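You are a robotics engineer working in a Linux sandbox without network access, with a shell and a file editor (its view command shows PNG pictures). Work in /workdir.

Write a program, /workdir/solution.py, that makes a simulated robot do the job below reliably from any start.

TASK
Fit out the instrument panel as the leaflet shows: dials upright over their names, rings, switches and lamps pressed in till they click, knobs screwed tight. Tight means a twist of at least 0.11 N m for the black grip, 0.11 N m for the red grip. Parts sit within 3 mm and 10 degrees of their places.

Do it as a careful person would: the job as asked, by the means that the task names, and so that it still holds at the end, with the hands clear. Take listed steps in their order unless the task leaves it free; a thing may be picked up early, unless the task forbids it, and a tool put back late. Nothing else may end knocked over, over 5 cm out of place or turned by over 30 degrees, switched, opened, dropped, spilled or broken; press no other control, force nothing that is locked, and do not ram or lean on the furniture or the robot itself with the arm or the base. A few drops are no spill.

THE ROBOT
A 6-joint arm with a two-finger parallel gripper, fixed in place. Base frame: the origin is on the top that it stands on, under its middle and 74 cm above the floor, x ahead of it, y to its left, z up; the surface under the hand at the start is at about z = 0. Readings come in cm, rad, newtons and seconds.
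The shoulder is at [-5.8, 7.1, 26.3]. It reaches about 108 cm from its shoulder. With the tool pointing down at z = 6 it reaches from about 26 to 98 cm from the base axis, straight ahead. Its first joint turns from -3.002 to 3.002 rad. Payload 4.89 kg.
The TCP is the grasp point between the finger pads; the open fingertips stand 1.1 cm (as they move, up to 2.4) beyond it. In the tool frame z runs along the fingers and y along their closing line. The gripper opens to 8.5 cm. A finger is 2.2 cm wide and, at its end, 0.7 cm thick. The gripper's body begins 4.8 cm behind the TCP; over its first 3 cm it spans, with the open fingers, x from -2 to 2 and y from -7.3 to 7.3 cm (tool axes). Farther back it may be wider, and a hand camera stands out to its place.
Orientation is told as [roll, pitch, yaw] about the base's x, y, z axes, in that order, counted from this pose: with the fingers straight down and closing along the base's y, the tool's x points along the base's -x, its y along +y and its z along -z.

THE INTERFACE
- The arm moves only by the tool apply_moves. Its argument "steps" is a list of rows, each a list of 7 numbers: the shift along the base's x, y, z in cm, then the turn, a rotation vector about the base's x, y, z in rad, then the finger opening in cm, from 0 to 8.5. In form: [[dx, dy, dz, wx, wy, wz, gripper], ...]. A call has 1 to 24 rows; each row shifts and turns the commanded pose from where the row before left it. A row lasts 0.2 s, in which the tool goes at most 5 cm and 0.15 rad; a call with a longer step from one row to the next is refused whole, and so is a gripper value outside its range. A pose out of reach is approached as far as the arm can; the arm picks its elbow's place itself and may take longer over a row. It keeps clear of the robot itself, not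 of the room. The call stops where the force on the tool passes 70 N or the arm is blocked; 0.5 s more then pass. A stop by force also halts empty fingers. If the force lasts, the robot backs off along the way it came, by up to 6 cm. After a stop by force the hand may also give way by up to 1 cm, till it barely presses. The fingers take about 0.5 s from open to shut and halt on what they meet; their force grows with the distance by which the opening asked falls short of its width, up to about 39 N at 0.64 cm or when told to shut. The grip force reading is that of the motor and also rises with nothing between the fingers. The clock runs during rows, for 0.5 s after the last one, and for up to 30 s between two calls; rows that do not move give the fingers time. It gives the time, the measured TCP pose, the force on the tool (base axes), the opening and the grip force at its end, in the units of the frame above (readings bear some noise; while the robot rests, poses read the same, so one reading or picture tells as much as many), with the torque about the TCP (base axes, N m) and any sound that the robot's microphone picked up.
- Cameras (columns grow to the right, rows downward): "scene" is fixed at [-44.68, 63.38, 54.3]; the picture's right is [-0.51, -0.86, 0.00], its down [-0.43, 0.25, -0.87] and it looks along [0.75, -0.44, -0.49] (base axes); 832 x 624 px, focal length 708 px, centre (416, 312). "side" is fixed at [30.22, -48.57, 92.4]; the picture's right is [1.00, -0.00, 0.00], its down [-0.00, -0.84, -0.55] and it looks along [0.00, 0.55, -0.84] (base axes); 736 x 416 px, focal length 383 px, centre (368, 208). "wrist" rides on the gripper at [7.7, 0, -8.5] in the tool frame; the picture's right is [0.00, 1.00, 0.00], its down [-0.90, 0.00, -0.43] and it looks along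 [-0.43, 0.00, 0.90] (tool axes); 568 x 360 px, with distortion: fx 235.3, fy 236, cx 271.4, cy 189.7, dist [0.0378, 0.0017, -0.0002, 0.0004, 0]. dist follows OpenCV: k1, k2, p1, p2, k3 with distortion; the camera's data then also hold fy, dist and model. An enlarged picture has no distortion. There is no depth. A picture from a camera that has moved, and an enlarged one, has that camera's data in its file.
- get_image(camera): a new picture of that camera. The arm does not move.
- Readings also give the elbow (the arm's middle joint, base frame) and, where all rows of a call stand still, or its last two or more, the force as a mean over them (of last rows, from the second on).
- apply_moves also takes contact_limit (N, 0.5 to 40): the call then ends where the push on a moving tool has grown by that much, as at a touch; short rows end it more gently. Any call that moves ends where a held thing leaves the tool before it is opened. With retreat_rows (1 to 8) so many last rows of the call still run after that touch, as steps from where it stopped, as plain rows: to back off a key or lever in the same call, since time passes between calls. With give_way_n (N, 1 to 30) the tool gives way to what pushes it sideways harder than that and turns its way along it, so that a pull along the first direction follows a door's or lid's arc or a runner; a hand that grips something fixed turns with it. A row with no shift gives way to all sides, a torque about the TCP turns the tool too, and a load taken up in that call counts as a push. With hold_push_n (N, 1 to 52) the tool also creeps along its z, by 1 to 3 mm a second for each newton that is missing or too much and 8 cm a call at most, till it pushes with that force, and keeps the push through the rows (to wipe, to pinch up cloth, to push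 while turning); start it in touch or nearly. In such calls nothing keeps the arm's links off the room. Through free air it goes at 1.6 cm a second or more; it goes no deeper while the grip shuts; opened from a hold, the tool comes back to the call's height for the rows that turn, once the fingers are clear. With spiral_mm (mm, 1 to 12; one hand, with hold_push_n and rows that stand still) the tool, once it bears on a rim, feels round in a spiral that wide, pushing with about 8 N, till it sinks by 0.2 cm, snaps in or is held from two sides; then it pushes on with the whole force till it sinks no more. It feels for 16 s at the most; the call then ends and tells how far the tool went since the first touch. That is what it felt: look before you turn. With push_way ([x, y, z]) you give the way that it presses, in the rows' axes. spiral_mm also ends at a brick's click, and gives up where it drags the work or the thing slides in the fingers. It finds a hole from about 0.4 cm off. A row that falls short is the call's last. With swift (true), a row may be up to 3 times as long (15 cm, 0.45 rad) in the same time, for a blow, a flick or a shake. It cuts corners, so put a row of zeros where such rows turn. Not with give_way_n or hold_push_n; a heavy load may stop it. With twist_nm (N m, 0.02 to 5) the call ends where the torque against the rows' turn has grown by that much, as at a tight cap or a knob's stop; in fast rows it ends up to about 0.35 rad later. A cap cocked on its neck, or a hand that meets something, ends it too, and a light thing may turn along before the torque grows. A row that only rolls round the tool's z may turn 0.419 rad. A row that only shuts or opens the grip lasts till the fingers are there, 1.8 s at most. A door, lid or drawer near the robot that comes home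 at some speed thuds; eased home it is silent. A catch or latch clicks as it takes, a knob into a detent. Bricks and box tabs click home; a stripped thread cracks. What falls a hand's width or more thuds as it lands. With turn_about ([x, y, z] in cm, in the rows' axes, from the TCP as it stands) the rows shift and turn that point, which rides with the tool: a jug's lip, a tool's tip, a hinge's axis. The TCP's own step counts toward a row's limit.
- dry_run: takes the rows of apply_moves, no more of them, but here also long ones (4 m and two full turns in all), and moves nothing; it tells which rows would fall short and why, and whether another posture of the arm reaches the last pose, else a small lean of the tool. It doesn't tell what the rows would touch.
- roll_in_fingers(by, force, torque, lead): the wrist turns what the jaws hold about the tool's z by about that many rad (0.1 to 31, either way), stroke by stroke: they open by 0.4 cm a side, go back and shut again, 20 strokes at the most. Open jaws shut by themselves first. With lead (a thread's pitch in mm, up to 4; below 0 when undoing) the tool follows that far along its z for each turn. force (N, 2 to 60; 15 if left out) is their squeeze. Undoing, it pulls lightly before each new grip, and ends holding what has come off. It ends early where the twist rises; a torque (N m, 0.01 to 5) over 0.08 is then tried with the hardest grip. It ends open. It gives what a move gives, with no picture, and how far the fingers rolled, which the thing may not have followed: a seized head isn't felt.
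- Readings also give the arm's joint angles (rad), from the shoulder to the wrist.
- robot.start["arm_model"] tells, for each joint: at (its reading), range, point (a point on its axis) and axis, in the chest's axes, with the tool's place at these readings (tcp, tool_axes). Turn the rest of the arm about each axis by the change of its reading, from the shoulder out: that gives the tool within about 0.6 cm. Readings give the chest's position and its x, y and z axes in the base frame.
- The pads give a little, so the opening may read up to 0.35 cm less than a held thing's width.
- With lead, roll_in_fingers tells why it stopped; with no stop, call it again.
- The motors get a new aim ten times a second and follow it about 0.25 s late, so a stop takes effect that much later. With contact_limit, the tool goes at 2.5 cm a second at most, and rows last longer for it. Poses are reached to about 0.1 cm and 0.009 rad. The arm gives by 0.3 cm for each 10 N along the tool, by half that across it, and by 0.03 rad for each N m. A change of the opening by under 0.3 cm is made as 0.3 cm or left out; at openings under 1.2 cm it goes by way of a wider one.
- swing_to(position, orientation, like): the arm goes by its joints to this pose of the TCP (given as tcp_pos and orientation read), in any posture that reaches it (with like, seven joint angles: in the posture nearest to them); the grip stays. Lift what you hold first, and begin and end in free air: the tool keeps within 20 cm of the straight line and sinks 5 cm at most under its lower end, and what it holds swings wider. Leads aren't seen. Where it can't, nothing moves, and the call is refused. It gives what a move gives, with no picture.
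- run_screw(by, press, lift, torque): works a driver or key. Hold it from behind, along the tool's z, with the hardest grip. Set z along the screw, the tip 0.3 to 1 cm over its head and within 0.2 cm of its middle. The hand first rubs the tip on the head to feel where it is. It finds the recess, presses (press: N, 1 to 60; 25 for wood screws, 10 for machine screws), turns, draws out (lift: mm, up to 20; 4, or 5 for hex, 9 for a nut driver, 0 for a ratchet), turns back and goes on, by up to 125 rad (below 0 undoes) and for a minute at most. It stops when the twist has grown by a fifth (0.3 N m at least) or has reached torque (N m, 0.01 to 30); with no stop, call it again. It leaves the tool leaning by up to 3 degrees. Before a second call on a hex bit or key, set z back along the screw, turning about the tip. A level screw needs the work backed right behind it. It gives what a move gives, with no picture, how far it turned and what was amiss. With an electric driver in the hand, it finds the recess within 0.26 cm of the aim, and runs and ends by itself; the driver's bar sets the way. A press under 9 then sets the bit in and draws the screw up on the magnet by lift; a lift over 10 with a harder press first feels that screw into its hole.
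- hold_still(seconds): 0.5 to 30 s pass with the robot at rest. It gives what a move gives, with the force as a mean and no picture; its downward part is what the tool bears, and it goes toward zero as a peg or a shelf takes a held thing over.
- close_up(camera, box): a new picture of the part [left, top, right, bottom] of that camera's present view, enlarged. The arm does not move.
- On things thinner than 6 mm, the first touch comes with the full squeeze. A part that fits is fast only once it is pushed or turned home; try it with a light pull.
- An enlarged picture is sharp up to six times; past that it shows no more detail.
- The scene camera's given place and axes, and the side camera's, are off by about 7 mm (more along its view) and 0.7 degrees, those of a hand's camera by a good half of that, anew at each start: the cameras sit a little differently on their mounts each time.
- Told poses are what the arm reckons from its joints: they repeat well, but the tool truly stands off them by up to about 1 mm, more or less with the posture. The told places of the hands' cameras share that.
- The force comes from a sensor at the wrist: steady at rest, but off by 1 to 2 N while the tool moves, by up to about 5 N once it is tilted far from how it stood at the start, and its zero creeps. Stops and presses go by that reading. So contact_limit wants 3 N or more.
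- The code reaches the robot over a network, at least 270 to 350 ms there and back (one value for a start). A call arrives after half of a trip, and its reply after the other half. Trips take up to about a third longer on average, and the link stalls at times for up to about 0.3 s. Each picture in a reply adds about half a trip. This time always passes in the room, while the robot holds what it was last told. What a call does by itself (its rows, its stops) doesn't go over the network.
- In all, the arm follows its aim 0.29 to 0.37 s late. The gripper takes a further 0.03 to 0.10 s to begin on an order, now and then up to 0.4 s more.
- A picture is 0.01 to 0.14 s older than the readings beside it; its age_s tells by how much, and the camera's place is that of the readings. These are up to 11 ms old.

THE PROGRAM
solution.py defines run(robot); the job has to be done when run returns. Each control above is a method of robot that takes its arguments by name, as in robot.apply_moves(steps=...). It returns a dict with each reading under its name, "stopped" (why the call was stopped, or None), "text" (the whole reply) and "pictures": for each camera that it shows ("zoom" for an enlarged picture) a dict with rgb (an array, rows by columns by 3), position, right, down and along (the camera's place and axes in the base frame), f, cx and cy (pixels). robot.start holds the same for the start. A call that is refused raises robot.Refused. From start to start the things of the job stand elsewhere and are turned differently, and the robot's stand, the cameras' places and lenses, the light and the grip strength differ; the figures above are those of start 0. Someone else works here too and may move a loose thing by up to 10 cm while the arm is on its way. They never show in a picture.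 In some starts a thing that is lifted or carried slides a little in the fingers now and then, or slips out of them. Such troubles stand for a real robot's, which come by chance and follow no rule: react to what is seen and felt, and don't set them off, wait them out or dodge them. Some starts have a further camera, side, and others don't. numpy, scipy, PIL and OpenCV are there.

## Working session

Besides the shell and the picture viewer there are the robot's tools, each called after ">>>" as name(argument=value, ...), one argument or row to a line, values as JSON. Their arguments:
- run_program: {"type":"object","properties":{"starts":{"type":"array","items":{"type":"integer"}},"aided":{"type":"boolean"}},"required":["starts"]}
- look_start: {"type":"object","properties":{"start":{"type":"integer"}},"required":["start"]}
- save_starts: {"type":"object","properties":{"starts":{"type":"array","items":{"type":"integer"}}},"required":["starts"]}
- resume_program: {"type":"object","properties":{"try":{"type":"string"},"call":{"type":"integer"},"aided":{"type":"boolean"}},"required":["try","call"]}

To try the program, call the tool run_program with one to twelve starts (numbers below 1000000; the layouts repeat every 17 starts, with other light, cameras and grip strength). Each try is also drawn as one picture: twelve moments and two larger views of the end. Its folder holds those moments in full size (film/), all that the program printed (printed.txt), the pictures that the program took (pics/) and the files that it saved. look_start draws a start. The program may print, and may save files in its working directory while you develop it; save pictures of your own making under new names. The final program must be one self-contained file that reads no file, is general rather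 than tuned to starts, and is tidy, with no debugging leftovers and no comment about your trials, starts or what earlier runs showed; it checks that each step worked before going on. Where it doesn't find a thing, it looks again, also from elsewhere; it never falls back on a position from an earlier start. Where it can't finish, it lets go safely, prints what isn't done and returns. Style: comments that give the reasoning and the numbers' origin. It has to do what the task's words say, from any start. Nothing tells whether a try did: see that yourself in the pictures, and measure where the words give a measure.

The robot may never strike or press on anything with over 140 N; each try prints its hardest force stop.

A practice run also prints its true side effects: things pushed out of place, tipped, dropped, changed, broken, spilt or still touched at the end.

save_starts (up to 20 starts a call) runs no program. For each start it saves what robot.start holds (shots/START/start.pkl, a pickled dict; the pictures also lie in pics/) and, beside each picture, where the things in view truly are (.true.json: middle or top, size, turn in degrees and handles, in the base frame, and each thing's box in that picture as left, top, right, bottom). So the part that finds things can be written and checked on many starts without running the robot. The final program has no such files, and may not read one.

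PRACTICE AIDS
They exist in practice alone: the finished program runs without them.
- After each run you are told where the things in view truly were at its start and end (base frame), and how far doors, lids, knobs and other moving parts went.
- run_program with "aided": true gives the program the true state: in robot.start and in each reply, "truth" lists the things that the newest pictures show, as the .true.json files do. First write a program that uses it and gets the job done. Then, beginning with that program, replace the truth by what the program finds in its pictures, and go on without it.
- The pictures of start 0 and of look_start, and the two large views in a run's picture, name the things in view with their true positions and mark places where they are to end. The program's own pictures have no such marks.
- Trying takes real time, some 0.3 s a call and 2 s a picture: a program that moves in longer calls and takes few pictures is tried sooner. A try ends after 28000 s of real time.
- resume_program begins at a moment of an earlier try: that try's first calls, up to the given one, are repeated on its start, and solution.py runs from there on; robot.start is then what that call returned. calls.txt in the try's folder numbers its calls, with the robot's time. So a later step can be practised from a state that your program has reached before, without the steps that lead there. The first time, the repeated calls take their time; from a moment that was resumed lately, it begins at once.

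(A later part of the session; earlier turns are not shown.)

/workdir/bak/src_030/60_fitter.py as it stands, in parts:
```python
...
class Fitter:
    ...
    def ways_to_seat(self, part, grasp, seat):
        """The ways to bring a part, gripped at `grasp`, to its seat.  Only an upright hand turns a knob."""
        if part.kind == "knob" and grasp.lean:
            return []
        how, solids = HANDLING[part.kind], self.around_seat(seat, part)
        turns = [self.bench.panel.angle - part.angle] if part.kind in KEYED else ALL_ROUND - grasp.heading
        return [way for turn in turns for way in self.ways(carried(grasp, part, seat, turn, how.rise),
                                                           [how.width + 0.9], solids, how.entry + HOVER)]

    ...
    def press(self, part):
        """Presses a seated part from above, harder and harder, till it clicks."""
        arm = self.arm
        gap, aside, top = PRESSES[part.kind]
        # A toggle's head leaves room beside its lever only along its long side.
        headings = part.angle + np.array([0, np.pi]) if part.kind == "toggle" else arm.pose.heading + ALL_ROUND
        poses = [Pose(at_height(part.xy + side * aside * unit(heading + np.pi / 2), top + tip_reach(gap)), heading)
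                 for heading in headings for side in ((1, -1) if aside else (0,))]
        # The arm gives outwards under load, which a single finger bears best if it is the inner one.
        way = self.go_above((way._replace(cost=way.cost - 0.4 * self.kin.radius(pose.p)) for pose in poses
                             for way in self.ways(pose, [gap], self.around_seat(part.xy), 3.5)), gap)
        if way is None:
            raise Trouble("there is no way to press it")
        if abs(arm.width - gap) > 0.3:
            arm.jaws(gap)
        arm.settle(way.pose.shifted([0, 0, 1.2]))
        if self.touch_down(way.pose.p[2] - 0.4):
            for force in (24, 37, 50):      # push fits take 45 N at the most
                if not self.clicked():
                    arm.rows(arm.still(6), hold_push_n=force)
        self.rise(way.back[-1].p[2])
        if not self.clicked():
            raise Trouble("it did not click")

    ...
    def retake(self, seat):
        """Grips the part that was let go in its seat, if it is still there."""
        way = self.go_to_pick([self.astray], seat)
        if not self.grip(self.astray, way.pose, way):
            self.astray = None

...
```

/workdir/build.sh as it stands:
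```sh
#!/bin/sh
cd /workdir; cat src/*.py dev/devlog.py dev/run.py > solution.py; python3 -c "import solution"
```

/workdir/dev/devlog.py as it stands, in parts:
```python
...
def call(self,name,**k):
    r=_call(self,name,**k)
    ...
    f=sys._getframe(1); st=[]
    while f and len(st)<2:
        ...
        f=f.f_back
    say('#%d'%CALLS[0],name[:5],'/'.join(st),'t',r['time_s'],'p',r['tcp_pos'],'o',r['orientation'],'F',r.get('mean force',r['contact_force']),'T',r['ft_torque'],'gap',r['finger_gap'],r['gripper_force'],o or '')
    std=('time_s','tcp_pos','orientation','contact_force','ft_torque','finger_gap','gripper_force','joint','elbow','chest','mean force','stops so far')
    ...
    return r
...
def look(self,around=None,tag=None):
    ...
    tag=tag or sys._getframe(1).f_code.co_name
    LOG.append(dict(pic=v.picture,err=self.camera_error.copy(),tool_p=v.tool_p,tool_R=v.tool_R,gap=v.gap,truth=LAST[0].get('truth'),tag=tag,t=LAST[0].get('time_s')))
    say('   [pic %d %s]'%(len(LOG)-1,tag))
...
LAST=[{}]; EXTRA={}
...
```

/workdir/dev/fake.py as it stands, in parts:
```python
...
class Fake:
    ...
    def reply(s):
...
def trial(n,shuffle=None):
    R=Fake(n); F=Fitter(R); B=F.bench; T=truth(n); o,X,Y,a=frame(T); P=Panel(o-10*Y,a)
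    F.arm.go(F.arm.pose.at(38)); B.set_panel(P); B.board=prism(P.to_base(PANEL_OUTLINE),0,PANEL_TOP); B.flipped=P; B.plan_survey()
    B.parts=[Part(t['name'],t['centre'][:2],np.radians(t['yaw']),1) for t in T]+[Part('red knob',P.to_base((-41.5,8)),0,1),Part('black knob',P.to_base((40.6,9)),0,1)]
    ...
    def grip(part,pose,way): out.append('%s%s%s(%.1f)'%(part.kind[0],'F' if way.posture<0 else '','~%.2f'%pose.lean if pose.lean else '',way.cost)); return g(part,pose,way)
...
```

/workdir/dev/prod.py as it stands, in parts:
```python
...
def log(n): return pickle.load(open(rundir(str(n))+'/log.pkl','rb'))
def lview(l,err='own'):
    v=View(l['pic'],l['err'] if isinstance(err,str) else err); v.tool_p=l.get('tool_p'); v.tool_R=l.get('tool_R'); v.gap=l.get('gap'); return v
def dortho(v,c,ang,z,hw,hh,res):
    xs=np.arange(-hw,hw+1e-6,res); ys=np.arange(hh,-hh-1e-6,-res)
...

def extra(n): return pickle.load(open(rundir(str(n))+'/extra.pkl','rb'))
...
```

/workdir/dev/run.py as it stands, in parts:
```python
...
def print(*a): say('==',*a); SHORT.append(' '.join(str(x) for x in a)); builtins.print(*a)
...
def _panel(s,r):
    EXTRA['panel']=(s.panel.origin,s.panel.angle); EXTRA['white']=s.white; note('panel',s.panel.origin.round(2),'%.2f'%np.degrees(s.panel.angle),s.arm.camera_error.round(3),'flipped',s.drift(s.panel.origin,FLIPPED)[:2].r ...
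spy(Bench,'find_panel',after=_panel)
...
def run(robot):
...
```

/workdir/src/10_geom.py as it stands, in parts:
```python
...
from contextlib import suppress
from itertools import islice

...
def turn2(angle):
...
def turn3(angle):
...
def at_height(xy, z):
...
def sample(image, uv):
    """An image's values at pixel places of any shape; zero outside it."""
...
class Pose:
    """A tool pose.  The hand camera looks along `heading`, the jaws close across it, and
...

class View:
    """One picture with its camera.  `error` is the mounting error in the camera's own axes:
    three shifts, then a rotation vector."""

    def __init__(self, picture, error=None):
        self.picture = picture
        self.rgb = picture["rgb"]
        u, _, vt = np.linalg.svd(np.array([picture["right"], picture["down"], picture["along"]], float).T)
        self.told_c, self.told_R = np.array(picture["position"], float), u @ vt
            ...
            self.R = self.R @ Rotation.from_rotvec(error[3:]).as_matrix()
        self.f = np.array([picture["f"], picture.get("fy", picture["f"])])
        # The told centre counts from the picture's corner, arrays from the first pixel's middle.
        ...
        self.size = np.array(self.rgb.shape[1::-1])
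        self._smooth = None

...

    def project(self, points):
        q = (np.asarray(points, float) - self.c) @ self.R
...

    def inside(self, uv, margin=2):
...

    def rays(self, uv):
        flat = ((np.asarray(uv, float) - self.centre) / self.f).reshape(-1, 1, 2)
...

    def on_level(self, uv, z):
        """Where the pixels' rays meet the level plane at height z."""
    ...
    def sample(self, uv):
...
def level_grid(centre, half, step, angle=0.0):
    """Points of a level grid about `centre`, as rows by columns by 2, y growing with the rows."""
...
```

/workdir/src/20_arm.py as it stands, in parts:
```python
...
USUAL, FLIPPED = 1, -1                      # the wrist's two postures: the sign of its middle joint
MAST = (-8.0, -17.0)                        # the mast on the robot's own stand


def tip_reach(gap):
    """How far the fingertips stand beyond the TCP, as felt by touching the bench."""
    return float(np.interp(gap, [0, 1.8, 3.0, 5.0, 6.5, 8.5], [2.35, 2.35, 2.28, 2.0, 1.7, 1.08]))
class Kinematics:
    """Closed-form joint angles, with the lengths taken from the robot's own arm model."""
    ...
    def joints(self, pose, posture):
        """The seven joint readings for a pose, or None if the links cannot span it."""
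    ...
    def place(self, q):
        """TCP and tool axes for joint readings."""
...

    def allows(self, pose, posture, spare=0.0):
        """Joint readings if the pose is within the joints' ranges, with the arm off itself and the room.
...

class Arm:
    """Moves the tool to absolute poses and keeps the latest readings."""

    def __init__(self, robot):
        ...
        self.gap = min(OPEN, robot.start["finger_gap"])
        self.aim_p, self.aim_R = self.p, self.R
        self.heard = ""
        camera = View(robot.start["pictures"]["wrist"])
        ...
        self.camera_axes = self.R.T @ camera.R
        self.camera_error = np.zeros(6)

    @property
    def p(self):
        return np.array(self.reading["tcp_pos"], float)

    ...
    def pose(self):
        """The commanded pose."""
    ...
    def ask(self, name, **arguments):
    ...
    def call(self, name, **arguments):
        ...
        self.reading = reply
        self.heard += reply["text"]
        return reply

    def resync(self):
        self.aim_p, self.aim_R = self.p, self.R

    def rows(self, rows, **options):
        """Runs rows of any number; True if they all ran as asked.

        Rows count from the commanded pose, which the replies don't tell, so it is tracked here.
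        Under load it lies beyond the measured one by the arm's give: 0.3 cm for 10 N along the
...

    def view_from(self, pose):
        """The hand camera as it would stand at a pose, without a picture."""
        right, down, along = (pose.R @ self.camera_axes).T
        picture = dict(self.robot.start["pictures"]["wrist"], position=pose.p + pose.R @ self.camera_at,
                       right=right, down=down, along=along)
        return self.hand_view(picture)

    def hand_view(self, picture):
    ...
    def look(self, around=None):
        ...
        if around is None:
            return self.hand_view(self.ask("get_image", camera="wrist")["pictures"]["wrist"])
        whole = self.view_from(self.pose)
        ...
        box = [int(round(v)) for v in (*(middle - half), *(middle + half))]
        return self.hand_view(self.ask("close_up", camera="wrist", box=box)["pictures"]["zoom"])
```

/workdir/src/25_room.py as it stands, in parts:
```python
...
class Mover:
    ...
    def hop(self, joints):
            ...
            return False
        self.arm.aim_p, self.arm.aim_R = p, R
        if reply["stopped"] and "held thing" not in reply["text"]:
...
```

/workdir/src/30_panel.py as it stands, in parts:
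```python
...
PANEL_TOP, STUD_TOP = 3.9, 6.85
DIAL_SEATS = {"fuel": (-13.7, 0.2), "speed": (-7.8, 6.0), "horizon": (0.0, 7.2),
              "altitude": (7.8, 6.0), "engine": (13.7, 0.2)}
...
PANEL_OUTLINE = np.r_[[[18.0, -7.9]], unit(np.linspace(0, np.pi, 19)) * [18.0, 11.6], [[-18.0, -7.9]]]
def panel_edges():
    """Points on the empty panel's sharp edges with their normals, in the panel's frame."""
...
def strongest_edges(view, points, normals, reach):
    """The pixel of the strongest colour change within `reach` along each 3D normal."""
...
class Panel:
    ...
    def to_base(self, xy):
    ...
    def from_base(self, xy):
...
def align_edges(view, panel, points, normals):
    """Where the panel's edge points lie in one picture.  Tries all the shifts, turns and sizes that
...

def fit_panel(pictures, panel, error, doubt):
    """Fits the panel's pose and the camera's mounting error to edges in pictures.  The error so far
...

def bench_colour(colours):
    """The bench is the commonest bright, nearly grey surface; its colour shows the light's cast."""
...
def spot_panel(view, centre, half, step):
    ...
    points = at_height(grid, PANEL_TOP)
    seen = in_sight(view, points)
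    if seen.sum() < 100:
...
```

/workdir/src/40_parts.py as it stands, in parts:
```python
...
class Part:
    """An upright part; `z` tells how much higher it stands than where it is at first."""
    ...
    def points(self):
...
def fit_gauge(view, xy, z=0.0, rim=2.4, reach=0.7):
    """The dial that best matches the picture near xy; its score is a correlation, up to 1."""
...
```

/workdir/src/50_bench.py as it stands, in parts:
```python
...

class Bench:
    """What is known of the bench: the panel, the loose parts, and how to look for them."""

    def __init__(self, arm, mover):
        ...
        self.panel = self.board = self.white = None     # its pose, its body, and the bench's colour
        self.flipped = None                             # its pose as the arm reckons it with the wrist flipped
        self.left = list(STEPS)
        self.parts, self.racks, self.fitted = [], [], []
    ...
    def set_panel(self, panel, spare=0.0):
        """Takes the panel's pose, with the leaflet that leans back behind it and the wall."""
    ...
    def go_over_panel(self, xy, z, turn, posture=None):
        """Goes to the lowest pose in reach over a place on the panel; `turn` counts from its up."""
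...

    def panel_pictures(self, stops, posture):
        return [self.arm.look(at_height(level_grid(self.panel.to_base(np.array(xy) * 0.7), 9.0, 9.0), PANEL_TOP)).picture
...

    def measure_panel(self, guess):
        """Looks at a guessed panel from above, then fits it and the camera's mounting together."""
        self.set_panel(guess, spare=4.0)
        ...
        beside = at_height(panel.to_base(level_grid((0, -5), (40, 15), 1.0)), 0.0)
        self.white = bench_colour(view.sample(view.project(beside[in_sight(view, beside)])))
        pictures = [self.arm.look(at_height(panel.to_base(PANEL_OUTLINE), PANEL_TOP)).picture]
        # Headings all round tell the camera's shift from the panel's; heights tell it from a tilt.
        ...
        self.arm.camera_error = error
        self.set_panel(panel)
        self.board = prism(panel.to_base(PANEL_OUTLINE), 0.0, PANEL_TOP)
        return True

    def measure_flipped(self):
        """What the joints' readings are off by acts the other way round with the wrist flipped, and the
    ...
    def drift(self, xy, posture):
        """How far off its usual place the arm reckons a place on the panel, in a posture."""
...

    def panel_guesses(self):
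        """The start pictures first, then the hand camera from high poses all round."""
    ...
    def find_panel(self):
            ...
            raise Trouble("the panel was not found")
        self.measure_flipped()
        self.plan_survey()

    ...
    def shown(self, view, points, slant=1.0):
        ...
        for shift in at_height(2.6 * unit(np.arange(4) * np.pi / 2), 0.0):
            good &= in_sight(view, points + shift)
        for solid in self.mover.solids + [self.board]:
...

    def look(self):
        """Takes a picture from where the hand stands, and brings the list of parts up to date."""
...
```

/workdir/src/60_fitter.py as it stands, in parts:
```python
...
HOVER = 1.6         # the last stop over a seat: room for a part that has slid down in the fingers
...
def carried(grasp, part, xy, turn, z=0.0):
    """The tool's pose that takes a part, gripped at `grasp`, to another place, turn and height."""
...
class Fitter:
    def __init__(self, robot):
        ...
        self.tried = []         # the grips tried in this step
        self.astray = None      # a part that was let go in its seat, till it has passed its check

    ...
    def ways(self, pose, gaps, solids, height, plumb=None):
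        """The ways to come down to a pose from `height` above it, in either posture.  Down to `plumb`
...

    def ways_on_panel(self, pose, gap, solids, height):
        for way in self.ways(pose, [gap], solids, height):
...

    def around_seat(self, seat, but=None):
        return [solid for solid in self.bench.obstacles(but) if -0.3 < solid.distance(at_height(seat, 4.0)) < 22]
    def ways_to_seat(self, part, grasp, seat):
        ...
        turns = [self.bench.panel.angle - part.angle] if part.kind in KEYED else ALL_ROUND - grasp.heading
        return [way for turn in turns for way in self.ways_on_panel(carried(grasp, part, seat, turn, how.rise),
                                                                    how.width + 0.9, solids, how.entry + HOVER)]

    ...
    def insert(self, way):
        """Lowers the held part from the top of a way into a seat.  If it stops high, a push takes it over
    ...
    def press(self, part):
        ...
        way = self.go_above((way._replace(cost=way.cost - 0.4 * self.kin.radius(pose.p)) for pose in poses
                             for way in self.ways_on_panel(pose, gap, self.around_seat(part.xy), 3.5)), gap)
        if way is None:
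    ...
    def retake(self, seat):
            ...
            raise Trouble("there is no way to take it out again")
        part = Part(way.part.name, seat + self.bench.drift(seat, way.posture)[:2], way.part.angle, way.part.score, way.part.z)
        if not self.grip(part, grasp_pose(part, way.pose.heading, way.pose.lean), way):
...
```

```bash
cd /workdir && grep -h "^panel" runs/031_*/short.txt; grep "  in \|swing" runs/031_start5028/short.txt | awk '{printf "%s|",$0}END{print ""}'; for s in 5022 6002 6004; do grep -B8 -A12 "grip False" runs/031_start$s/trace.txt | grep -v "pic \|settle" | cut -c1-175; echo; done
```

```text
panel [30.83 16.59] 314.69 [ 0.081 -0.817 -0.12  -0.     0.002  0.008] flipped [-0.04  0.11] 0.35
panel [33.39  9.9 ] 269.56 [-0.019  0.139 -0.223 -0.002  0.001  0.005] flipped [0.07 0.18] -0.32
panel [30.8  16.58] 314.65 [ 0.065  0.006  0.455 -0.008 -0.003  0.006] flipped [-0.  0.] 0.28
panel [33.53 10.01] 270.07 [-0.035  0.157 -0.261  0.006 -0.006 -0.002] flipped [-0.02  0.  ] -0.01
panel [ 54.93 -28.5 ] 179.83 [-0.492 -0.132 -0.168  0.003 -0.001 -0.005] flipped [ 0.01 -0.01] 0.03
panel [33.54 50.04] 270.07 [ 0.166 -0.511  0.066 -0.005  0.002 -0.005] flipped [ 0.01 -0.02] 0.02
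  swing True |  swing True |  in 0.01 [-0.01 -0.03]  |  in 0.00 [0.03 0.03]  |  in -0.01 [0.01 0.02]  |  in 0.05 [0.08 0.09]  |  swing True |  in -0.02 [0.12 0.22]  |  in 0.18 [-0.32  0.03]  |  in 0.21 [-0.26  0.2 ]  |  in 0.46 [0.  0.1]  |  in 0.08 [0.04 0.05]  |  swing True |  in 0.31 [0.1  0.08]  |  in 0.17 [-0.06 -0.01]  |  swing True |  in 0.18 [ 0.03 -0.01]  |  swing True |  swing True |  in 0.16 [0.05 0.01]  |  swing True |  in 0.25 [-0.17  0.15]  |  in 0.15 [0.09 0.05]  |  in 0.16 [-0.14  0.04]  |  swing True |  swing True |  in 0.12 [0.18 0.04]  |  in 0.01 [0.02 0.07]  |
==   seen bezel ring [0.1  0.04] 0.0 0.45
#225 apply g/grip t 382.9 p [47.04, 1.11, 11.57] o [0.002, 0.002, 0.0] F [-0.12, -0.15, 0.28] T [0.04, 0.0, -0.01] gap 6.88 0.0 
#226 apply g/grip t 384.2 p [47.1, 1.11, 6.99] o [0.002, 0.002, 0.0] F [-0.1, -0.6, 0.3] T [0.09, -0.03, 0.0] gap 6.88 0.1 
#227 apply g/grip t 389.2 p [47.11, 1.06, 2.27] o [0.002, 0.0, 0.0] F [0.3, -0.7, 0.4] T [0.1, 0.05, 0.01] gap 6.88 0.1 {'contact_limit': 7}
#229 apply g/jaws t 392.2 p [47.11, 1.06, 2.27] o [0.002, 0.0, 0.0] F [0.18, -0.54, 0.46] T [0.07, 0.05, 0.01] gap 4.6 0.0 
#230 apply g/jaws t 393.9 p [47.11, 1.06, 2.27] o [0.002, 0.0, 0.0] F [0.17, -0.54, 0.5] T [0.09, 0.01, 0.01] gap 6.88 0.0 
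#231 apply g/back_out t 395.8 p [47.03, 1.08, 11.55] o [0.002, 0.002, 0.0] F [-0.28, -0.42, 0.37] T [0.09, 0.0, -0.02] gap 6.88 0.1 
==   grip False lean 0.0 posture 1 gap 6.88
#234 apply g/follow t 399.1 p [58.98, -6.5, 11.56] o [0.002, 0.003, 0.265] F [-0.1, -0.4, 0.5] T [0.05, -0.02, 0.0] gap 8.48 0.0 
==   seen bezel ring [-0.08  0.01] 0.0 0.46
#237 apply g/grip t 402.4 p [58.88, -6.55, 11.54] o [0.002, 0.002, 0.264] F [0.12, -0.34, 0.57] T [0.04, 0.0, 0.0] gap 6.88 0.1 
#238 apply g/grip t 403.7 p [58.88, -6.52, 6.96] o [0.002, 0.003, 0.264] F [0.2, -0.4, 0.7] T [0.06, 0.03, 0.01] gap 6.88 0.2 
#239 apply g/grip t 408.6 p [58.92, -6.54, 2.18] o [0.002, 0.002, 0.264] F [-0.4, -0.6, 0.6] T [0.09, -0.05, 0.01] gap 6.88 0.0 {'contact_limit': 7}
#243 apply g/jaws t 414.8 p [58.85, -6.58, 2.2] o [0.002, 0.002, 0.264] F [-0.08, -0.57, 0.67] T [0.1, -0.01, 0.01] gap 5.44 48.7 
#244 apply g/jaws t 416.3 p [58.85, -6.58, 2.2] o [0.002, 0.002, 0.264] F [-0.07, -0.51, 0.71] T [0.1, -0.03, 0.01] gap 5.44 48.2 

==   seen red knob [-0.06  0.06] 0.0 0.78
#590 apply g/grip t 1210.1 p [35.43, 46.08, 11.91] o [0.0, 0.0, 0.002] F [-0.01, 0.18, 0.38] T [0.07, 0.0, 0.02] gap 3.97 0.1 
#591 apply g/grip t 1211.2 p [35.41, 46.03, 7.36] o [0.0, 0.0, 0.002] F [-0.1, 0.0, 0.4] T [0.04, -0.02, 0.02] gap 3.97 0.0 
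#592 apply g/grip t 1216.4 p [35.41, 46.07, 2.53] o [0.0, 0.0, 0.002] F [-0.7, 0.1, 0.6] T [0.03, -0.12, 0.01] gap 3.97 0.0 {'contact_limit': 7}
#594 apply g/jaws t 1219.7 p [35.41, 46.07, 2.54] o [0.0, 0.0, 0.002] F [-0.44, 0.22, 0.56] T [0.0, -0.05, 0.0] gap 0.0 30.1 
#595 apply g/jaws t 1221.5 p [35.41, 46.07, 2.53] o [0.0, 0.0, 0.002] F [-0.44, 0.24, 0.57] T [0.01, -0.08, 0.02] gap 3.89 0.0 
#596 apply g/back_out t 1223.4 p [35.43, 46.06, 11.89] o [0.0, 0.0, 0.002] F [-0.16, 0.34, 0.79] T [-0.02, 0.0, 0.01] gap 3.89 0.0 
==   grip False lean 0.0 posture -1 gap 3.89
#599 apply g/follow t 1227.0 p [35.43, 46.07, 11.87] o [0.0, 0.0, -1.049] F [0.1, 0.7, 0.4] T [-0.06, -0.01, 0.0] gap 8.53 0.0 
==   seen red knob [0.49 0.23] 0.0 0.00
#604 apply g/follow t 1231.3 p [33.75, 39.68, 11.91] o [0.002, 0.002, -1.307] F [0.0, 0.9, 0.6] T [-0.08, -0.01, 0.01] gap 8.53 0.0 
==   seen red knob [0. 0.] 0.0 0.79
#607 apply g/grip t 1234.8 p [33.75, 39.7, 11.9] o [0.002, 0.002, -1.306] F [0.15, 0.94, 0.66] T [-0.1, 0.01, 0.0] gap 3.97 0.1 
#608 apply g/grip t 1236.0 p [33.71, 39.68, 7.39] o [0.002, 0.0, -1.306] F [0.0, 0.5, 0.7] T [-0.04, -0.02, 0.01] gap 3.97 0.1 
#609 apply g/grip t 1241.2 p [33.72, 39.66, 2.55] o [0.002, 0.002, -1.306] F [0.2, 0.4, 0.8] T [-0.01, 0.03, 0.01] gap 3.97 0.1 {'contact_limit': 7}

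#86 apply g/grip t 161.4 p [76.93, -11.85, 7.18] o [0.0, -0.002, 3.14] F [-0.2, 0.4, 1.1] T [-0.08, -0.02, 0.03] gap 6.12 0.1 
#87 apply g/grip t 164.8 p [76.9, -11.85, 4.43] o [0.0, -0.002, 3.14] F [0.0, 0.2, 1.3] T [-0.06, 0.01, 0.03] gap 6.12 0.0 {'contact_limit': 7}
#91 apply g/jaws t 170.9 p [77.02, -11.84, 4.43] o [0.0, -0.002, 3.14] F [-0.3, 0.08, 1.11] T [-0.04, -0.04, 0.04] gap 3.84 0.0 
#92 apply g/jaws t 172.8 p [77.02, -11.84, 4.43] o [0.0, -0.002, 3.14] F [-0.31, 0.1, 1.04] T [-0.06, -0.06, 0.03] gap 6.12 0.1 
#93 apply g/back_out t 174.8 p [76.92, -11.88, 13.71] o [0.0, -0.002, 3.14] F [-0.26, 0.23, 0.67] T [-0.08, 0.02, 0.02] gap 6.12 0.1 
==   grip False lean 0.0 posture 1 gap 6.12
#96 apply g/follow t 178.6 p [76.91, -11.87, 13.69] o [0.0, -0.002, -2.098] F [-0.7, 0.3, 0.0] T [-0.05, -0.08, 0.03] gap 8.53 0.1 
==   seen altitude gauge [0.02 0.93] 101.2 0.37
#101 apply g/follow t 182.9 p [82.72, -7.15, 13.72] o [-0.002, -0.004, -2.353] F [-0.2, 0.2, 0.6] T [-0.05, -0.04, 0.02] gap 8.53 0.1 
==   seen speed gauge [0.05 0.05] -0.5 0.93
#104 apply g/grip t 186.7 p [82.76, -7.13, 13.72] o [0.0, -0.002, -2.358] F [-0.45, -0.02, 0.26] T [-0.01, -0.09, 0.03] gap 6.12 0.0 
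#105 apply g/grip t 188.1 p [82.76, -7.15, 7.2] o [0.0, -0.002, -2.358] F [-0.1, 0.1, 1.1] T [-0.03, -0.01, 0.02] gap 6.12 0.1 
#106 apply g/grip t 191.6 p [82.77, -7.14, 4.42] o [0.0, -0.002, -2.358] F [-0.1, 0.2, 1.0] T [-0.04, -0.01, 0.01] gap 6.12 0.1 {'contact_limit': 7}
```

```bash
cd /workdir/dev && cat > jcal.py <<'E'
from prod import *
import re
def axes_of(K,q):
    out,side,up=turn3(q[0]).T
    elbow=K.shoulder+K.upper*(out*np.sin(q[1])+up*np.cos(q[1]))
    end=elbow+K.fore*(out*np.sin(q[1]+q[3])+up*np.cos(q[1]+q[3]))
    p,R=K.place(q); centre=p-K.hand*R[:,2]
    pitch=q[1]+q[3]-q[4]; link=out*np.cos(pitch)-up*np.sin(pitch)
    return [(K.shoulder,up),(K.shoulder,side),(elbow,side),(end,side),(centre,link),(centre,R[:,2])]
def twist(K,q,d,p):
    A=axes_of(K,q); w=sum(a*x for (o,a),x in zip(A,d)); v=sum(np.cross(a,p-o)*x for (o,a),x in zip(A,d)); return v,w
def pose_of(e):
    R=e['tool_R']; return Pose(e['tool_p'],np.arctan2(-R[0,1],R[1,1]),np.arctan2(R[2,0],-R[2,2]))
def load(d):
    L=pickle.load(open(d+'/log.pkl','rb')); X=pickle.load(open(d+'/extra.pkl','rb')); T=open(d+'/trace.txt').read().split('\n')
    post=1; checks=[]
    for i,l in enumerate(T):
        if l.startswith('==   swing True'): post=-post
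        m=re.match(r'   \[pic (\d+) ',l)
        if m:
            L[int(m.group(1))]['post']=post
            if re.match(r'==   check \w+ gauge',T[i+1]): checks.append(int(m.group(1)))
    return L,X,checks
if __name__=='__main__':
  for d in sorted(glob.glob('../runs/031_*')):
    L,X,checks=load(d); panel=Panel(*X['panel'])
    K=Kinematics(pickle.load(open('../shots/0/start.pkl','rb')))
    cal=[e for e in L[1:12] if e['tag'] in('measure_panel','<listcomp>','panel_pictures')]
    err=L[-1]['err']; points,normals=panel_edges(); found=[]
    for e in cal:
        e['q']=K.joints(pose_of(e),e['post'])
        p1,_,sh=fit_panel([e['pic']],panel,err,0.01); e['own']=p1
        uv,good=strongest_edges(View(e['pic'],err),at_height(p1.to_base(points),PANEL_TOP),at_height(normals@turn2(p1.angle).T,0.0),0.15)
        found.append((e,uv[good],good))
    print(d[-4:],'per picture',[(e['post'],(e['own'].to_base(panel.from_base(e['tool_p']))-e['tool_p'][:2]).round(2).tolist(),round(np.degrees(e['own'].angle-panel.angle),2)) for e in cal])
    def view(e,y):
        v=View(e['pic'],y[3:9]); dv,w=twist(K,e['q'],y[9:15],v.c); v.c=v.c+dv; v.R=Rotation.from_rotvec(w).as_matrix()@v.R; return v
    for sig in (1e-6,0.003):
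        prior=0.03/np.array([0.4]*3+[0.007]*3+[sig]*6)
        def misses(y):
            t=Panel(y[:2],y[2]); return np.concatenate([((t.from_base(view(e,y).on_level(uv,PANEL_TOP))-points[g])*normals[g]).sum(1) for e,uv,g in found]+[y[3:]*prior])
        y=least_squares(misses,np.r_[panel.origin,panel.angle,err,np.zeros(6)],loss='cauchy',f_scale=0.04,x_scale='jac').x
        r=misses(y)[:-12]; t=Panel(y[:2],y[2]); res=[]
        for i in checks:
            e=L[i]; e['q']=K.joints(pose_of(e),e['post']); xy=min((t.to_base(s) for s in DIAL_SEATS.values()),key=lambda s:np.linalg.norm(s-e['tool_p'][:2]))
            v=view(e,y); f=fit_gauge(v,xy,1.8,1.95,0.6)
            if f.score>0.8: res.append(f.xy-xy)
        res=np.array(res)
        print('  sig',sig,'med %.3f'%np.median(abs(r)),y[:2].round(2),'%.2f'%np.degrees(y[2]),(y[9:]*1000).round(1),'check mean',res.mean(0).round(2),'rms %.3f'%np.sqrt((res**2).sum(1).mean()),len(res))
E
python3 jcal.py | cut -c1-420
```

```text
5022 per picture [(1, [0.0, -0.01], np.float64(-0.01)), (1, [-0.0, 0.0], np.float64(0.02)), (1, [-0.0, 0.0], np.float64(0.02)), (1, [-0.01, 0.01], np.float64(0.01)), (1, [-0.01, 0.01], np.float64(-0.0)), (1, [0.01, -0.01], np.float64(-0.05)), (-1, [-0.03, 0.05], np.float64(-0.1)), (-1, [-0.03, 0.07], np.float64(-0.06)), (-1, [0.01, 0.12], np.float64(0.01))]
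  sig 1e-06 med 0.018 [30.83 16.6 ] 314.54 [ 0. -0. -0. -0.  0. -0.] check mean [ 0.06 -0.03] rms 0.107 9
  sig 0.003 med 0.013 [30.74 16.61] 314.91 [-1.1 -0.7  2.5 -0.9  1.9  0.8] check mean [0.06 0.01] rms 0.078 9
5028 per picture [(1, [0.01, -0.02], np.float64(0.01)), (1, [0.0, 0.01], np.float64(0.04)), (1, [0.02, -0.01], np.float64(0.06)), (1, [-0.02, -0.02], np.float64(-0.03)), (1, [0.01, 0.03], np.float64(0.02)), (1, [-0.0, 0.02], np.float64(0.02)), (-1, [-0.03, 0.22], np.float64(-0.05)), (-1, [0.15, 0.23], np.float64(-0.14))]
  sig 1e-06 med 0.023 [33.39  9.9 ] 269.51 [ 0. -0. -0. -0.  0.  0.] check mean [0.1 0.2] rms 0.341 9
  sig 0.003 med 0.014 [33.47 10.11] 270.16 [ 1.7 -1.6 -0.5 -0.1  4.4  0.4] check mean [0.02 0.  ] rms 0.094 9
6001 per picture [(1, [0.01, -0.0], np.float64(-0.0)), (1, [-0.01, 0.0], np.float64(0.01)), (1, [0.02, 0.01], np.float64(0.04)), (1, [-0.01, 0.0], np.float64(0.01)), (1, [0.0, -0.0], np.float64(0.01)), (1, [0.01, 0.0], np.float64(0.01)), (-1, [0.01, -0.03], np.float64(-0.03)), (-1, [-0.01, -0.04], np.float64(-0.01)), (-1, [0.02, 0.01], np.float64(-0.0))]
  sig 1e-06 med 0.015 [30.8  16.58] 314.78 [ 0.  0.  0.  0. -0.  0.] check mean [0.04 0.02] rms 0.069 9
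  sig 0.003 med 0.015 [30.78 16.58] 314.79 [-0.  -1.2  1.1 -0.4  0.   0.5] check mean [0.04 0.01] rms 0.067 9
6002 per picture [(1, [0.0, 0.0], np.float64(-0.02)), (1, [-0.0, -0.01], np.float64(-0.0)), (1, [-0.01, 0.02], np.float64(-0.01)), (1, [-0.0, 0.01], np.float64(0.01)), (1, [-0.01, 0.0], np.float64(-0.01)), (1, [0.01, -0.0], np.float64(0.04)), (-1, [0.0, 0.01], np.float64(0.01)), (-1, [-0.04, -0.01], np.float64(-0.01))]
  sig 1e-06 med 0.015 [33.53 10.01] 270.05 [ 0.  0.  0.  0. -0. -0.] check mean [-0.03  0.  ] rms 0.058 9
  sig 0.003 med 0.013 [33.51 10.01] 270.02 [ 0.1 -0.2 -1.   2.3 -0.2 -0. ] check mean [-0. -0.] rms 0.053 9
6004 per picture [(1, [-0.01, -0.0], np.float64(-0.0)), (1, [0.0, 0.0], np.float64(0.03)), (1, [-0.02, -0.01], np.float64(0.01)), (1, [-0.0, 0.0], np.float64(-0.02)), (1, [0.01, -0.01], np.float64(0.03)), (-1, [-0.03, 0.02], np.float64(0.02)), (-1, [0.02, 0.03], np.float64(0.04))]
  sig 1e-06 med 0.016 [ 54.93 -28.5 ] 179.89 [-0. -0.  0. -0.  0. -0.] check mean [-0.01  0.01] rms 0.048 9
  sig 0.003 med 0.013 [ 54.96 -28.51] 179.91 [-0.1 -3.5  2.6 -2.9  0.4 -0.7] check mean [-0.03  0.  ] rms 0.060 9
6011 per picture [(1, [0.01, 0.01], np.float64(-0.01)), (1, [0.0, -0.0], np.float64(0.0)), (1, [-0.02, -0.0], np.float64(0.04)), (1, [0.01, 0.0], np.float64(-0.02)), (1, [-0.01, -0.01], np.float64(-0.05)), (-1, [0.01, -0.01], np.float64(0.04)), (-1, [0.02, -0.01], np.float64(-0.02))]
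  sig 1e-06 med 0.013 [33.55 50.04] 270.12 [-0. -0.  0.  0. -0. -0.] check mean [0.06 0.  ] rms 0.080 8
  sig 0.003 med 0.012 [33.56 50.05] 270.07 [-0.1 -1.4 -1.2  2.4 -0.3 -0.4] check mean [0.06 0.  ] rms 0.077 8
```

```bash
cd /workdir && python3 - <<'E'
def sub(f,a,b):
    s=open(f).read(); assert s.count(a)==1,(f,a,s.count(a)); open(f,'w').write(s.replace(a,b))
def cut(f,a,b,new=''):
    s=open(f).read(); i=s.index(a); j=s.index(b,i); open(f,'w').write(s[:i]+new+s[j:])
f='src/10_geom.py'
cut(f,'class View:','        self.f = np','''class View:
    """One picture with its camera."""

    def __init__(self, picture):
        self.rgb = picture["rgb"]
        u, _, vt = np.linalg.svd(np.array([picture["right"], picture["down"], picture["along"]], float).T)
        self.c, self.R = np.array(picture["position"], float), u @ vt
''')
cut(f,'        self._smooth = None','    def project','''
    @cached_property
    def smooth(self):
        return cv2.GaussianBlur(self.rgb.astype(np.float32), (0, 0), 0.7)

''')
sub(f,'from itertools import islice','from functools import cached_property\nfrom itertools import islice')
sub(f,'''    def rays(self, uv):''','''    def in_sight(self, points):
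        return ((points - self.c) @ self.R[:, 2] > 1) & self.inside(self.project(points))

    def rays(self, uv):''')
f='src/20_arm.py'
sub(f,'''MAST = (-8.0, -17.0)                        # the mast on the robot's own stand
''','''MAST = (-8.0, -17.0)                        # the mast on the robot's own stand
# What the readings may be off by, with the sizes that are stated for it: the hand camera's place and
# turn in its own axes, then the zeros of the four joints between the first and the last.
ERROR_SIZES = np.array([0.4] * 3 + [0.007] * 3 + [0.003] * 4)
''')
sub(f,'''    def allows(self, pose''','''    def stands_off(self, q, errors):
        """The level shift and the turn that take the tool from its told pose to its true one."""
        (p, R), (true_p, true_R) = self.place(q), self.place(q + np.insert(errors[6:], [0, 1, 4], 0.0))
        return at_height(true_p - p, 0.0), true_R @ R.T

    def allows(self, pose''')
sub(f,'''class Arm:
    """Moves the tool to absolute poses and keeps the latest readings."""
''','''class HandView(View):
    """A picture from the hand camera, taken as the arm stands now."""

    def __init__(self, picture, arm):
        super().__init__(picture)
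        self.kin, self.joints, self.gap = arm.kin, np.array(arm.reading["joint angles"]), arm.width
        self.told_c, self.told_R = self.c, self.R
        self.tool_R = self.R @ arm.camera_axes.T
        self.tool_p = self.c - self.tool_R @ arm.camera_at
        self.correct(arm.errors)

    def correct(self, errors):
        shift, turn = self.kin.stands_off(self.joints, errors)
        self.c = self.tool_p + shift + turn @ (self.told_c + self.told_R @ errors[:3] - self.tool_p)
        self.R = turn @ self.told_R @ Rotation.from_rotvec(errors[3:6]).as_matrix()
        return self

    @cached_property
    def hand(self):
        """The pixels that the fingers and the gripper's body take up."""
        mask = np.zeros(self.rgb.shape[:2], np.uint8)
        reach, half = tip_reach(self.gap), self.gap / 2
        pad = [(x, y, z) for x in (-1.15, 1.15) for y in (half - 0.03, half + 1.45) for z in (reach + 0.05, reach - 4)]
        link = [(x, y, z) for x in (-2, 2) for y, z in ((half, reach - 3.7), (half + 3.3, reach - 4), (7, -7), (0, -7))]
        body = [(x, y, z) for x in (-2.1, 2.1) for y in (0, 4) for z in (-4.6, -7)]
        for corners in (pad, link, body):
            for side in (1, -1):
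                uv = self.project(np.array(corners) * [1, side, 1] @ self.tool_R.T + self.tool_p + self.c - self.told_c)
                cv2.fillConvexPoly(mask, cv2.convexHull(np.clip(uv, -9e3, 9e3).round().astype(np.int32)), 255)
        return mask

    def in_sight(self, points):
        return super().in_sight(points) & (sample(self.hand, self.project(points)) == 0)


class Arm:
    """Moves the tool to absolute poses and keeps the latest readings."""
''')
sub(f,"self.tool_p + self.c - self.told_c)","self.tool_p + shift)")
sub(f,"        mask = np.zeros(self.rgb.shape[:2], np.uint8)\n","        mask = np.zeros(self.rgb.shape[:2], np.uint8)\n")
sub(f,"self.tool_p + shift)\n                cv2","self.tool_p + self.shift)\n                cv2")
sub(f,'''        shift, turn = self.kin.stands_off(self.joints, errors)
        self.c = self.tool_p + shift + turn''','''        self.shift, turn = self.kin.stands_off(self.joints, errors)
        self.c = self.tool_p + self.shift + turn''')
sub(f,'''        self.aim_p, self.aim_R = self.p, self.R
        self.heard = ""''','''        self.errors, self.shift = np.zeros(len(ERROR_SIZES)), np.zeros(3)
        self.aim_p, self.aim_R = self.p, self.R
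        self.heard = ""''')
sub(f,"        self.camera_error = np.zeros(6)\n","")
sub(f,'return np.array(self.reading["tcp_pos"], float)','return np.array(self.reading["tcp_pos"], float) + self.shift')
sub(f,'''        self.heard += reply["text"]
        return reply
''','''        self.heard += reply["text"]
        self.correct(self.errors)
        return reply

    def correct(self, errors):
        """Counts the measured and the commanded place from where the tool truly stands."""
        shift, _ = self.kin.stands_off(np.array(self.reading["joint angles"]), errors)
        self.aim_p = self.aim_p + shift - self.shift
        self.errors, self.shift = errors, shift
''')
cut(f,'    def view_from','    def look','''    def view_from(self, pose):
        """The hand camera as it would stand at a pose, without a picture."""
        right, down, along = (pose.R @ self.camera_axes).T
        return HandView(dict(self.robot.start["pictures"]["wrist"], position=pose.p - self.shift + pose.R @ self.camera_at,
                             right=right, down=down, along=along), self)

''')
sub(f,'self.hand_view(self.ask("get_image", camera="wrist")["pictures"]["wrist"])','HandView(self.ask("get_image", camera="wrist")["pictures"]["wrist"], self)')
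sub(f,'self.hand_view(self.ask("close_up", camera="wrist", box=box)["pictures"]["zoom"])','HandView(self.ask("close_up", camera="wrist", box=box)["pictures"]["zoom"], self)')
sub('src/25_room.py','self.arm.aim_p, self.arm.aim_R = p, R','self.arm.aim_p, self.arm.aim_R = p + self.arm.shift, R')
f='src/30_panel.py'
cut(f,'def fit_panel','def bench_colour','''def fit_panel(views, panel):
    """Fits the panel's pose and the errors of the arm's readings to edges in the hand camera's views.
    Returns both, and the share of the edge points in view that lie within 0.6 mm."""
    points, normals = panel_edges()
    x = np.r_[panel.origin, panel.angle, np.zeros(len(ERROR_SIZES))]

    def misses(y, found):
        """An error of its stated size counts like one edge that is 0.3 mm off."""
        trial = Panel(y[:2], y[2])
        return np.concatenate([((trial.from_base(view.correct(y[3:]).on_level(uv, PANEL_TOP)) - points[good])
                                * normals[good]).sum(1) for view, uv, good in found] + [0.03 * y[3:] / ERROR_SIZES])

    for attempt, reach in enumerate((0.25, 0.25, 0.2, 0.15)):
        trial, found, in_view = Panel(x[:2], x[2]), [], 0
        for view in views:
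            view.correct(x[3:])
            placed = align_edges(view, trial, points, normals) if attempt == 0 else trial.to_base(points)
            placed = at_height(placed, PANEL_TOP)
            uv, good = strongest_edges(view, placed, at_height(normals @ turn2(x[2]).T, 0.0), reach)
            in_view += view.inside(view.project(placed), 8).sum()
            if good.any():
                found.append((view, uv[good], good))
        if not found:
            return panel, x[3:], 0.0
        x = least_squares(misses, x, args=(found,), loss="soft_l1" if attempt == 0 else "cauchy",
                          f_scale=reach / 4, x_scale="jac").x
    return Panel(x[:2], x[2]), x[3:], (abs(misses(x, found)) < 0.06).sum() / max(in_view, 60)


''')
sub(f,"seen = in_sight(view, points)","seen = view.in_sight(points)")
f='src/50_bench.py'
sub(f,"        self.flipped = None                             # its pose as the arm reckons it with the wrist flipped\n","")
cut(f,'    def panel_pictures','    def measure_panel')
cut(f,'        pictures = [self.arm.look(at_h','        self.set_panel(panel)\n','''        views = [self.arm.look(at_height(panel.to_base(PANEL_OUTLINE), PANEL_TOP))]
        for xy, z, turn, posture in PANEL_STOPS:
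            if self.go_over_panel(xy, z, turn, posture):
                views.append(self.arm.look(at_height(level_grid(panel.to_base(np.array(xy) * 0.7), 9.0, 9.0), PANEL_TOP)))
        panel, errors, share = fit_panel(views, panel)
        if share < 0.65 or len(views) < 4:
            return False
        self.arm.correct(errors)
''')
sub(f,"then fits it and the camera's mounting together.","then fits it and the errors of the arm's readings\n        together: the seats have less than 1 mm of play.")
cut(f,'    def measure_flipped','    def panel_guesses')
sub(f,"        self.measure_flipped()\n","")
sub(f,"beside[in_sight(view, beside)]","beside[view.in_sight(beside)]")
sub(f,"good &= in_sight(view, points + shift)","good &= view.in_sight(points + shift)")
sub(f,'''

class Bench:''','''
# Where the panel is measured from: place, height, turn and posture.  Headings all round tell the camera's
# shift from the panel's, heights tell it from a tilt, and the flipped wrist reverses its own joints' errors.
PANEL_STOPS = [((0, 5), 14, 0.0, USUAL), ((-12, 0), 14, 1.2, USUAL), ((-6, 0), 20, 2.2, USUAL), ((12, 0), 14, -1.2, USUAL),
               ((6, 0), 20, -2.2, USUAL), ((0, -2), 12, 0.0, FLIPPED), ((-11, -2), 12, 1.2, FLIPPED), ((11, -2), 12, -1.2, FLIPPED)]


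class Bench:''')
f='src/60_fitter.py'
cut(f,'    def ways_on_panel','    def around_seat')
sub(f,'''self.ways_on_panel(carried(grasp, part, seat, turn, how.rise),
                                                                    how.width + 0.9, solids, how.entry + HOVER)]''','''self.ways(carried(grasp, part, seat, turn, how.rise),
                                                           [how.width + 0.9], solids, how.entry + HOVER)]''')
sub(f,"self.ways_on_panel(pose, gap, self.around_seat(part.xy), 3.5)), gap)","self.ways(pose, [gap], self.around_seat(part.xy), 3.5)), gap)")
cut(f,'        part = Part(way.part.name, seat +','            self.astray = None','        if not self.grip(self.astray, way.pose, way):\n')
f='dev/run.py'
sub(f,"s.arm.camera_error.round(3),'flipped',s.drift(s.panel.origin,FLIPPED)[:2].round(2),'%.2f'%np.degrees(s.flipped.angle-s.panel.angle))","s.arm.errors[:3].round(2),(s.arm.errors[3:]*1000).round(1))")
f='dev/devlog.py'
sub(f,"dict(pic=v.picture,err=self.camera_error.copy(),","dict(pic=list(LAST[0]['pictures'].values())[0],err=None,c=v.c,R=v.R,q=v.joints,errors=self.errors.copy(),")
sub(f,"'p',r['tcp_pos']","'p',self.p.round(2).tolist()")
f='dev/prod.py'
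cut(f,'def lview','def dortho','''def lview(l):
    v=HandView.__new__(HandView); View.__init__(v,l['pic']); v.tool_p=l.get('tool_p'); v.tool_R=l.get('tool_R'); v.gap=l.get('gap'); v.shift=np.zeros(3)
    v.told_c,v.told_R=v.c,v.R
    if 'c' in l: v.c,v.R=l['c'],l['R']
    elif l.get('err') is not None: v.c=v.c+v.R@l['err'][:3]; v.R=v.R@Rotation.from_rotvec(l['err'][3:]).as_matrix()
    return v
''')
sub('dev/fake.py',"B.flipped=P; ","")
E
./build.sh; grep -n "in_sight(view\|camera_error\|hand_view\|\.picture\b" src/*; cd dev; cat > jcal2.py <<'E'
from prod import *
import prod,time
from jcal import load,pose_of
K=Kinematics(pickle.load(open('../shots/0/start.pkl','rb')))
def hv(e):
    v=lview(e); v.kin=K; v.joints=K.joints(pose_of(e),e['post']); return v
for d in sorted(glob.glob('../runs/03[01]_*')):
    L,X,checks=load(d); panel=Panel(*X['panel'])
    cal=[hv(e) for e in L[1:12] if e['tag'] in('measure_panel','<listcomp>','panel_pictures')]
    t0=time.time(); t,err,share=fit_panel(cal,Panel(panel.origin+[.5,-.6],panel.angle+.02)); dt=time.time()-t0
    out=[]
    for new in (0,1):
        res={1:[],-1:[]}
        for i in checks[:14]:
            e=L[i]; P=t if new else panel; xy=min((P.to_base(s) for s in DIAL_SEATS.values()),key=lambda s:np.linalg.norm(s-e['tool_p'][:2]))
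            v=hv(e).correct(err) if new else lview(e); f=fit_gauge(v,xy,1.8,1.95,0.6)
            if f.score>0.8: res[e['post']].append(f.xy-xy)
        out.append(' '.join('%s %.3f(%d)'%('UF'[k<0],np.sqrt((np.array(r)**2).sum(1).mean()),len(r)) for k,r in res.items() if r))
    print(d[8:],len(cal),'%.1fs share %.2f'%(dt,share),t.origin.round(2),'%.2f'%np.degrees(t.angle),(err[6:]*1000).round(1),'| old',out[0],'| new',out[1])
E
python3 jcal2.py
```

```text
030_start5017 6 2.4s share 0.92 [30.76 16.58] 315.00 [-0.6  0.4 -0.   0.8] | old U 0.075(2) F 0.067(6) | new U 0.089(2) F 0.075(6)
030_start5019 6 2.6s share 0.88 [33.5   9.97] 269.79 [ 0.4 -1.6 -2.4  2.4] | old U 0.072(4) F 0.059(5) | new U 0.082(4) F 0.223(5)
030_start5020 6 2.4s share 0.90 [33.51 10.  ] 269.94 [ 1.5 -0.9 -0.2 -0.4] | old U 0.077(4) F 0.064(5) | new U 0.087(4) F 0.067(5)
030_start5021 6 2.4s share 0.90 [33.58 -0.14] 269.73 [ 3.4 -4.7 -1.2  1.6] | old U 0.069(2) F 0.073(6) | new U 0.089(2) F 0.154(6)
030_start5022 6 2.3s share 0.92 [30.73 16.63] 314.94 [-0.5  1.2 -0.7 -1.5] | old U 0.065(8) F 0.089(1) | new U 0.051(8) F 0.040(1)
030_start5023 6 2.3s share 0.92 [30.78 16.62] 315.05 [-1.1 -0.7  0.  -0.3] | old U 0.075(2) F 0.074(7) | new U 0.069(2) F 0.057(7)
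030_start5024 6 2.3s share 0.92 [30.72 16.57] 314.93 [-5.8  3.2  1.   0.3] | old U 0.069(2) F 0.062(7) | new U 0.098(2) F 0.104(7)
030_start5026 6 2.2s share 0.90 [33.43 49.99] 270.06 [-0.5  1.2  0.2 -0.6] | old U 0.066(8) F 0.040(1) | new U 0.065(8) F 0.089(1)
030_start5027 6 2.2s share 0.94 [30.68 16.6 ] 315.11 [-4.7  3.4  3.3 -0.1] | old U 0.060(8) | new U 0.071(8)
030_start5028 6 2.1s share 0.91 [33.47 10.02] 269.98 [-0.3 -1.5 -0.9 -3.3] | old U 0.096(4) F 0.332(10) | new U 0.080(4) F 0.093(10)
030_start5030 6 2.3s share 0.95 [30.82 16.62] 314.96 [-0.4 -4.  -3.   0.9] | old U 0.113(1) F 0.065(8) | new U 0.089(1) F 0.086(8)
030_start5031 6 2.3s share 0.93 [30.82 16.59] 314.84 [-1.   0.9 -0.7  1.2] | old U 0.058(8) F 0.057(1) | new U 0.065(8) F 0.197(1)
031_start5022 9 3.3s share 0.90 [30.7  16.63] 314.96 [-5.1  4.5  1.  -1.8] | old U 0.071(8) F 0.179(1) | new U 0.082(8) F 0.089(1)
031_start5028 8 3.1s share 0.91 [33.49 10.06] 270.09 [ 0.9 -1.2  0.5 -4.5] | old U 0.202(5) F 0.418(4) | new U 0.109(5) F 0.069(4)
031_start6001 9 3.7s share 0.90 [30.76 16.58] 314.80 [-3.5  2.1  0.4  0. ] | old U 0.062(7) F 0.094(2) | new U 0.055(7) F 0.085(2)
031_start6002 8 3.1s share 0.90 [33.52 10.01] 270.01 [-0.7 -1.2 -2.6  0.2] | old U 0.040(1) F 0.062(8) | new U 0.040(1) F 0.055(8)
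031_start6004 7 2.8s share 0.89 [ 54.99 -28.53] 180.00 [-1.4  1.4  3.2 -0.4] | old U 0.066(8) F 0.000(1) | new U 0.051(8) F 0.080(1)
031_start6011 7 2.5s share 0.92 [33.56 50.05] 270.11 [-2.1 -1.5 -3.4  0.1] | old U 0.084(7) F 0.040(1) | new U 0.084(7) F 0.057(1)
```

```bash
cd /workdir && ./build.sh && sed -n '/^class HandView/,/^class Arm/p' src/20_arm.py && sed -n '/def go_over_panel/,/def panel_guesses/p' src/50_bench.py && cd dev && timeout 300 python3 fake.py 3,13 | cut -c1-300
```

```text
class HandView(View):
    """A picture from the hand camera, taken as the arm stands now."""

    def __init__(self, picture, arm):
        super().__init__(picture)
        self.kin, self.joints, self.gap = arm.kin, np.array(arm.reading["joint angles"]), arm.width
        self.told_c, self.told_R = self.c, self.R
        self.tool_R = self.R @ arm.camera_axes.T
        self.tool_p = self.c - self.tool_R @ arm.camera_at
        self.correct(arm.errors)

    def correct(self, errors):
        self.shift, turn = self.kin.stands_off(self.joints, errors)
        self.c = self.tool_p + self.shift + turn @ (self.told_c + self.told_R @ errors[:3] - self.tool_p)
        self.R = turn @ self.told_R @ Rotation.from_rotvec(errors[3:6]).as_matrix()
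        return self

    @cached_property
    def hand(self):
        """The pixels that the fingers and the gripper's body take up."""
        mask = np.zeros(self.rgb.shape[:2], np.uint8)
        reach, half = tip_reach(self.gap), self.gap / 2
        pad = [(x, y, z) for x in (-1.15, 1.15) for y in (half - 0.03, half + 1.45) for z in (reach + 0.05, reach - 4)]
        link = [(x, y, z) for x in (-2, 2) for y, z in ((half, reach - 3.7), (half + 3.3, reach - 4), (7, -7), (0, -7))]
        body = [(x, y, z) for x in (-2.1, 2.1) for y in (0, 4) for z in (-4.6, -7)]
        for corners in (pad, link, body):
            for side in (1, -1):
                uv = self.project(np.array(corners) * [1, side, 1] @ self.tool_R.T + self.tool_p + self.shift)
                cv2.fillConvexPoly(mask, cv2.convexHull(np.clip(uv, -9e3, 9e3).round().astype(np.int32)), 255)
        return mask

    def in_sight(self, points):
        return super().in_sight(points) & (sample(self.hand, self.project(points)) == 0)


class Arm:
    def go_over_panel(self, xy, z, turn, posture=None):
        """Goes to the lowest pose in reach over a place on the panel; `turn` counts from its up."""
        heading = self.panel.angle + np.pi / 2 + turn
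        return any(self.mover.reach(Pose(at_height(self.panel.to_base(xy), z + lift), heading), posture) for lift in (0, 3, 6, 10))

    def measure_panel(self, guess):
        """Looks at a guessed panel from above, then fits it and the errors of the arm's readings
        together: the seats have less than 1 mm of play."""
        self.set_panel(guess, spare=4.0)
        if not any(self.go_over_panel((0, 0), 27, turn, USUAL) for turn in (0.0, 0.8, -0.8)):
            return False
        view = self.arm.look()
        score, panel = spot_panel(view, guess.origin, 32, 0.4)
        if score < 0.35:
            return False
        self.set_panel(panel, spare=1.0)
        beside = at_height(panel.to_base(level_grid((0, -5), (40, 15), 1.0)), 0.0)
        self.white = bench_colour(view.sample(view.project(beside[view.in_sight(beside)])))
        views = [self.arm.look(at_height(panel.to_base(PANEL_OUTLINE), PANEL_TOP))]
        for xy, z, turn, posture in PANEL_STOPS:
            if self.go_over_panel(xy, z, turn, posture):
                views.append(self.arm.look(at_height(level_grid(panel.to_base(np.array(xy) * 0.7), 9.0, 9.0), PANEL_TOP)))
        panel, errors, share = fit_panel(views, panel)
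        if share < 0.65 or len(views) < 4:
            return False
        self.arm.correct(errors)
        self.set_panel(panel)
        self.board = prism(panel.to_base(PANEL_OUTLINE), 0.0, PANEL_TOP)
        return True

    def panel_guesses(self):
3 9s swings 2 t 567 g(0.2) g(0.1) g(0.1) g~-0.20(2.9) g(0.1) r(0.1) r(0.1) r(0.1) r~0.20(2.8) sw rF(0.5) sw t(1.6) t(2.1) t~-0.35(4.2) l(0.1) l(0.1) k(0.1) k~0.35(7.8) DOWN k(0.1) k(0.1)
13 8s swings 5 t 633 g(0.2) g(0.1) g(0.1) g(0.1) sw gF(0.5) rF(0.1) rF(0.2) rF(0.2) rF(0.1) rF~-0.50(4.2) tF~0.20(4.0) sw t~0.20(5.1) t~0.20(3.6) l(0.1) sw lF(0.5) kF(0.1) sw k(4.8) DOWN sw kF(0.5) kF(0.1)
```

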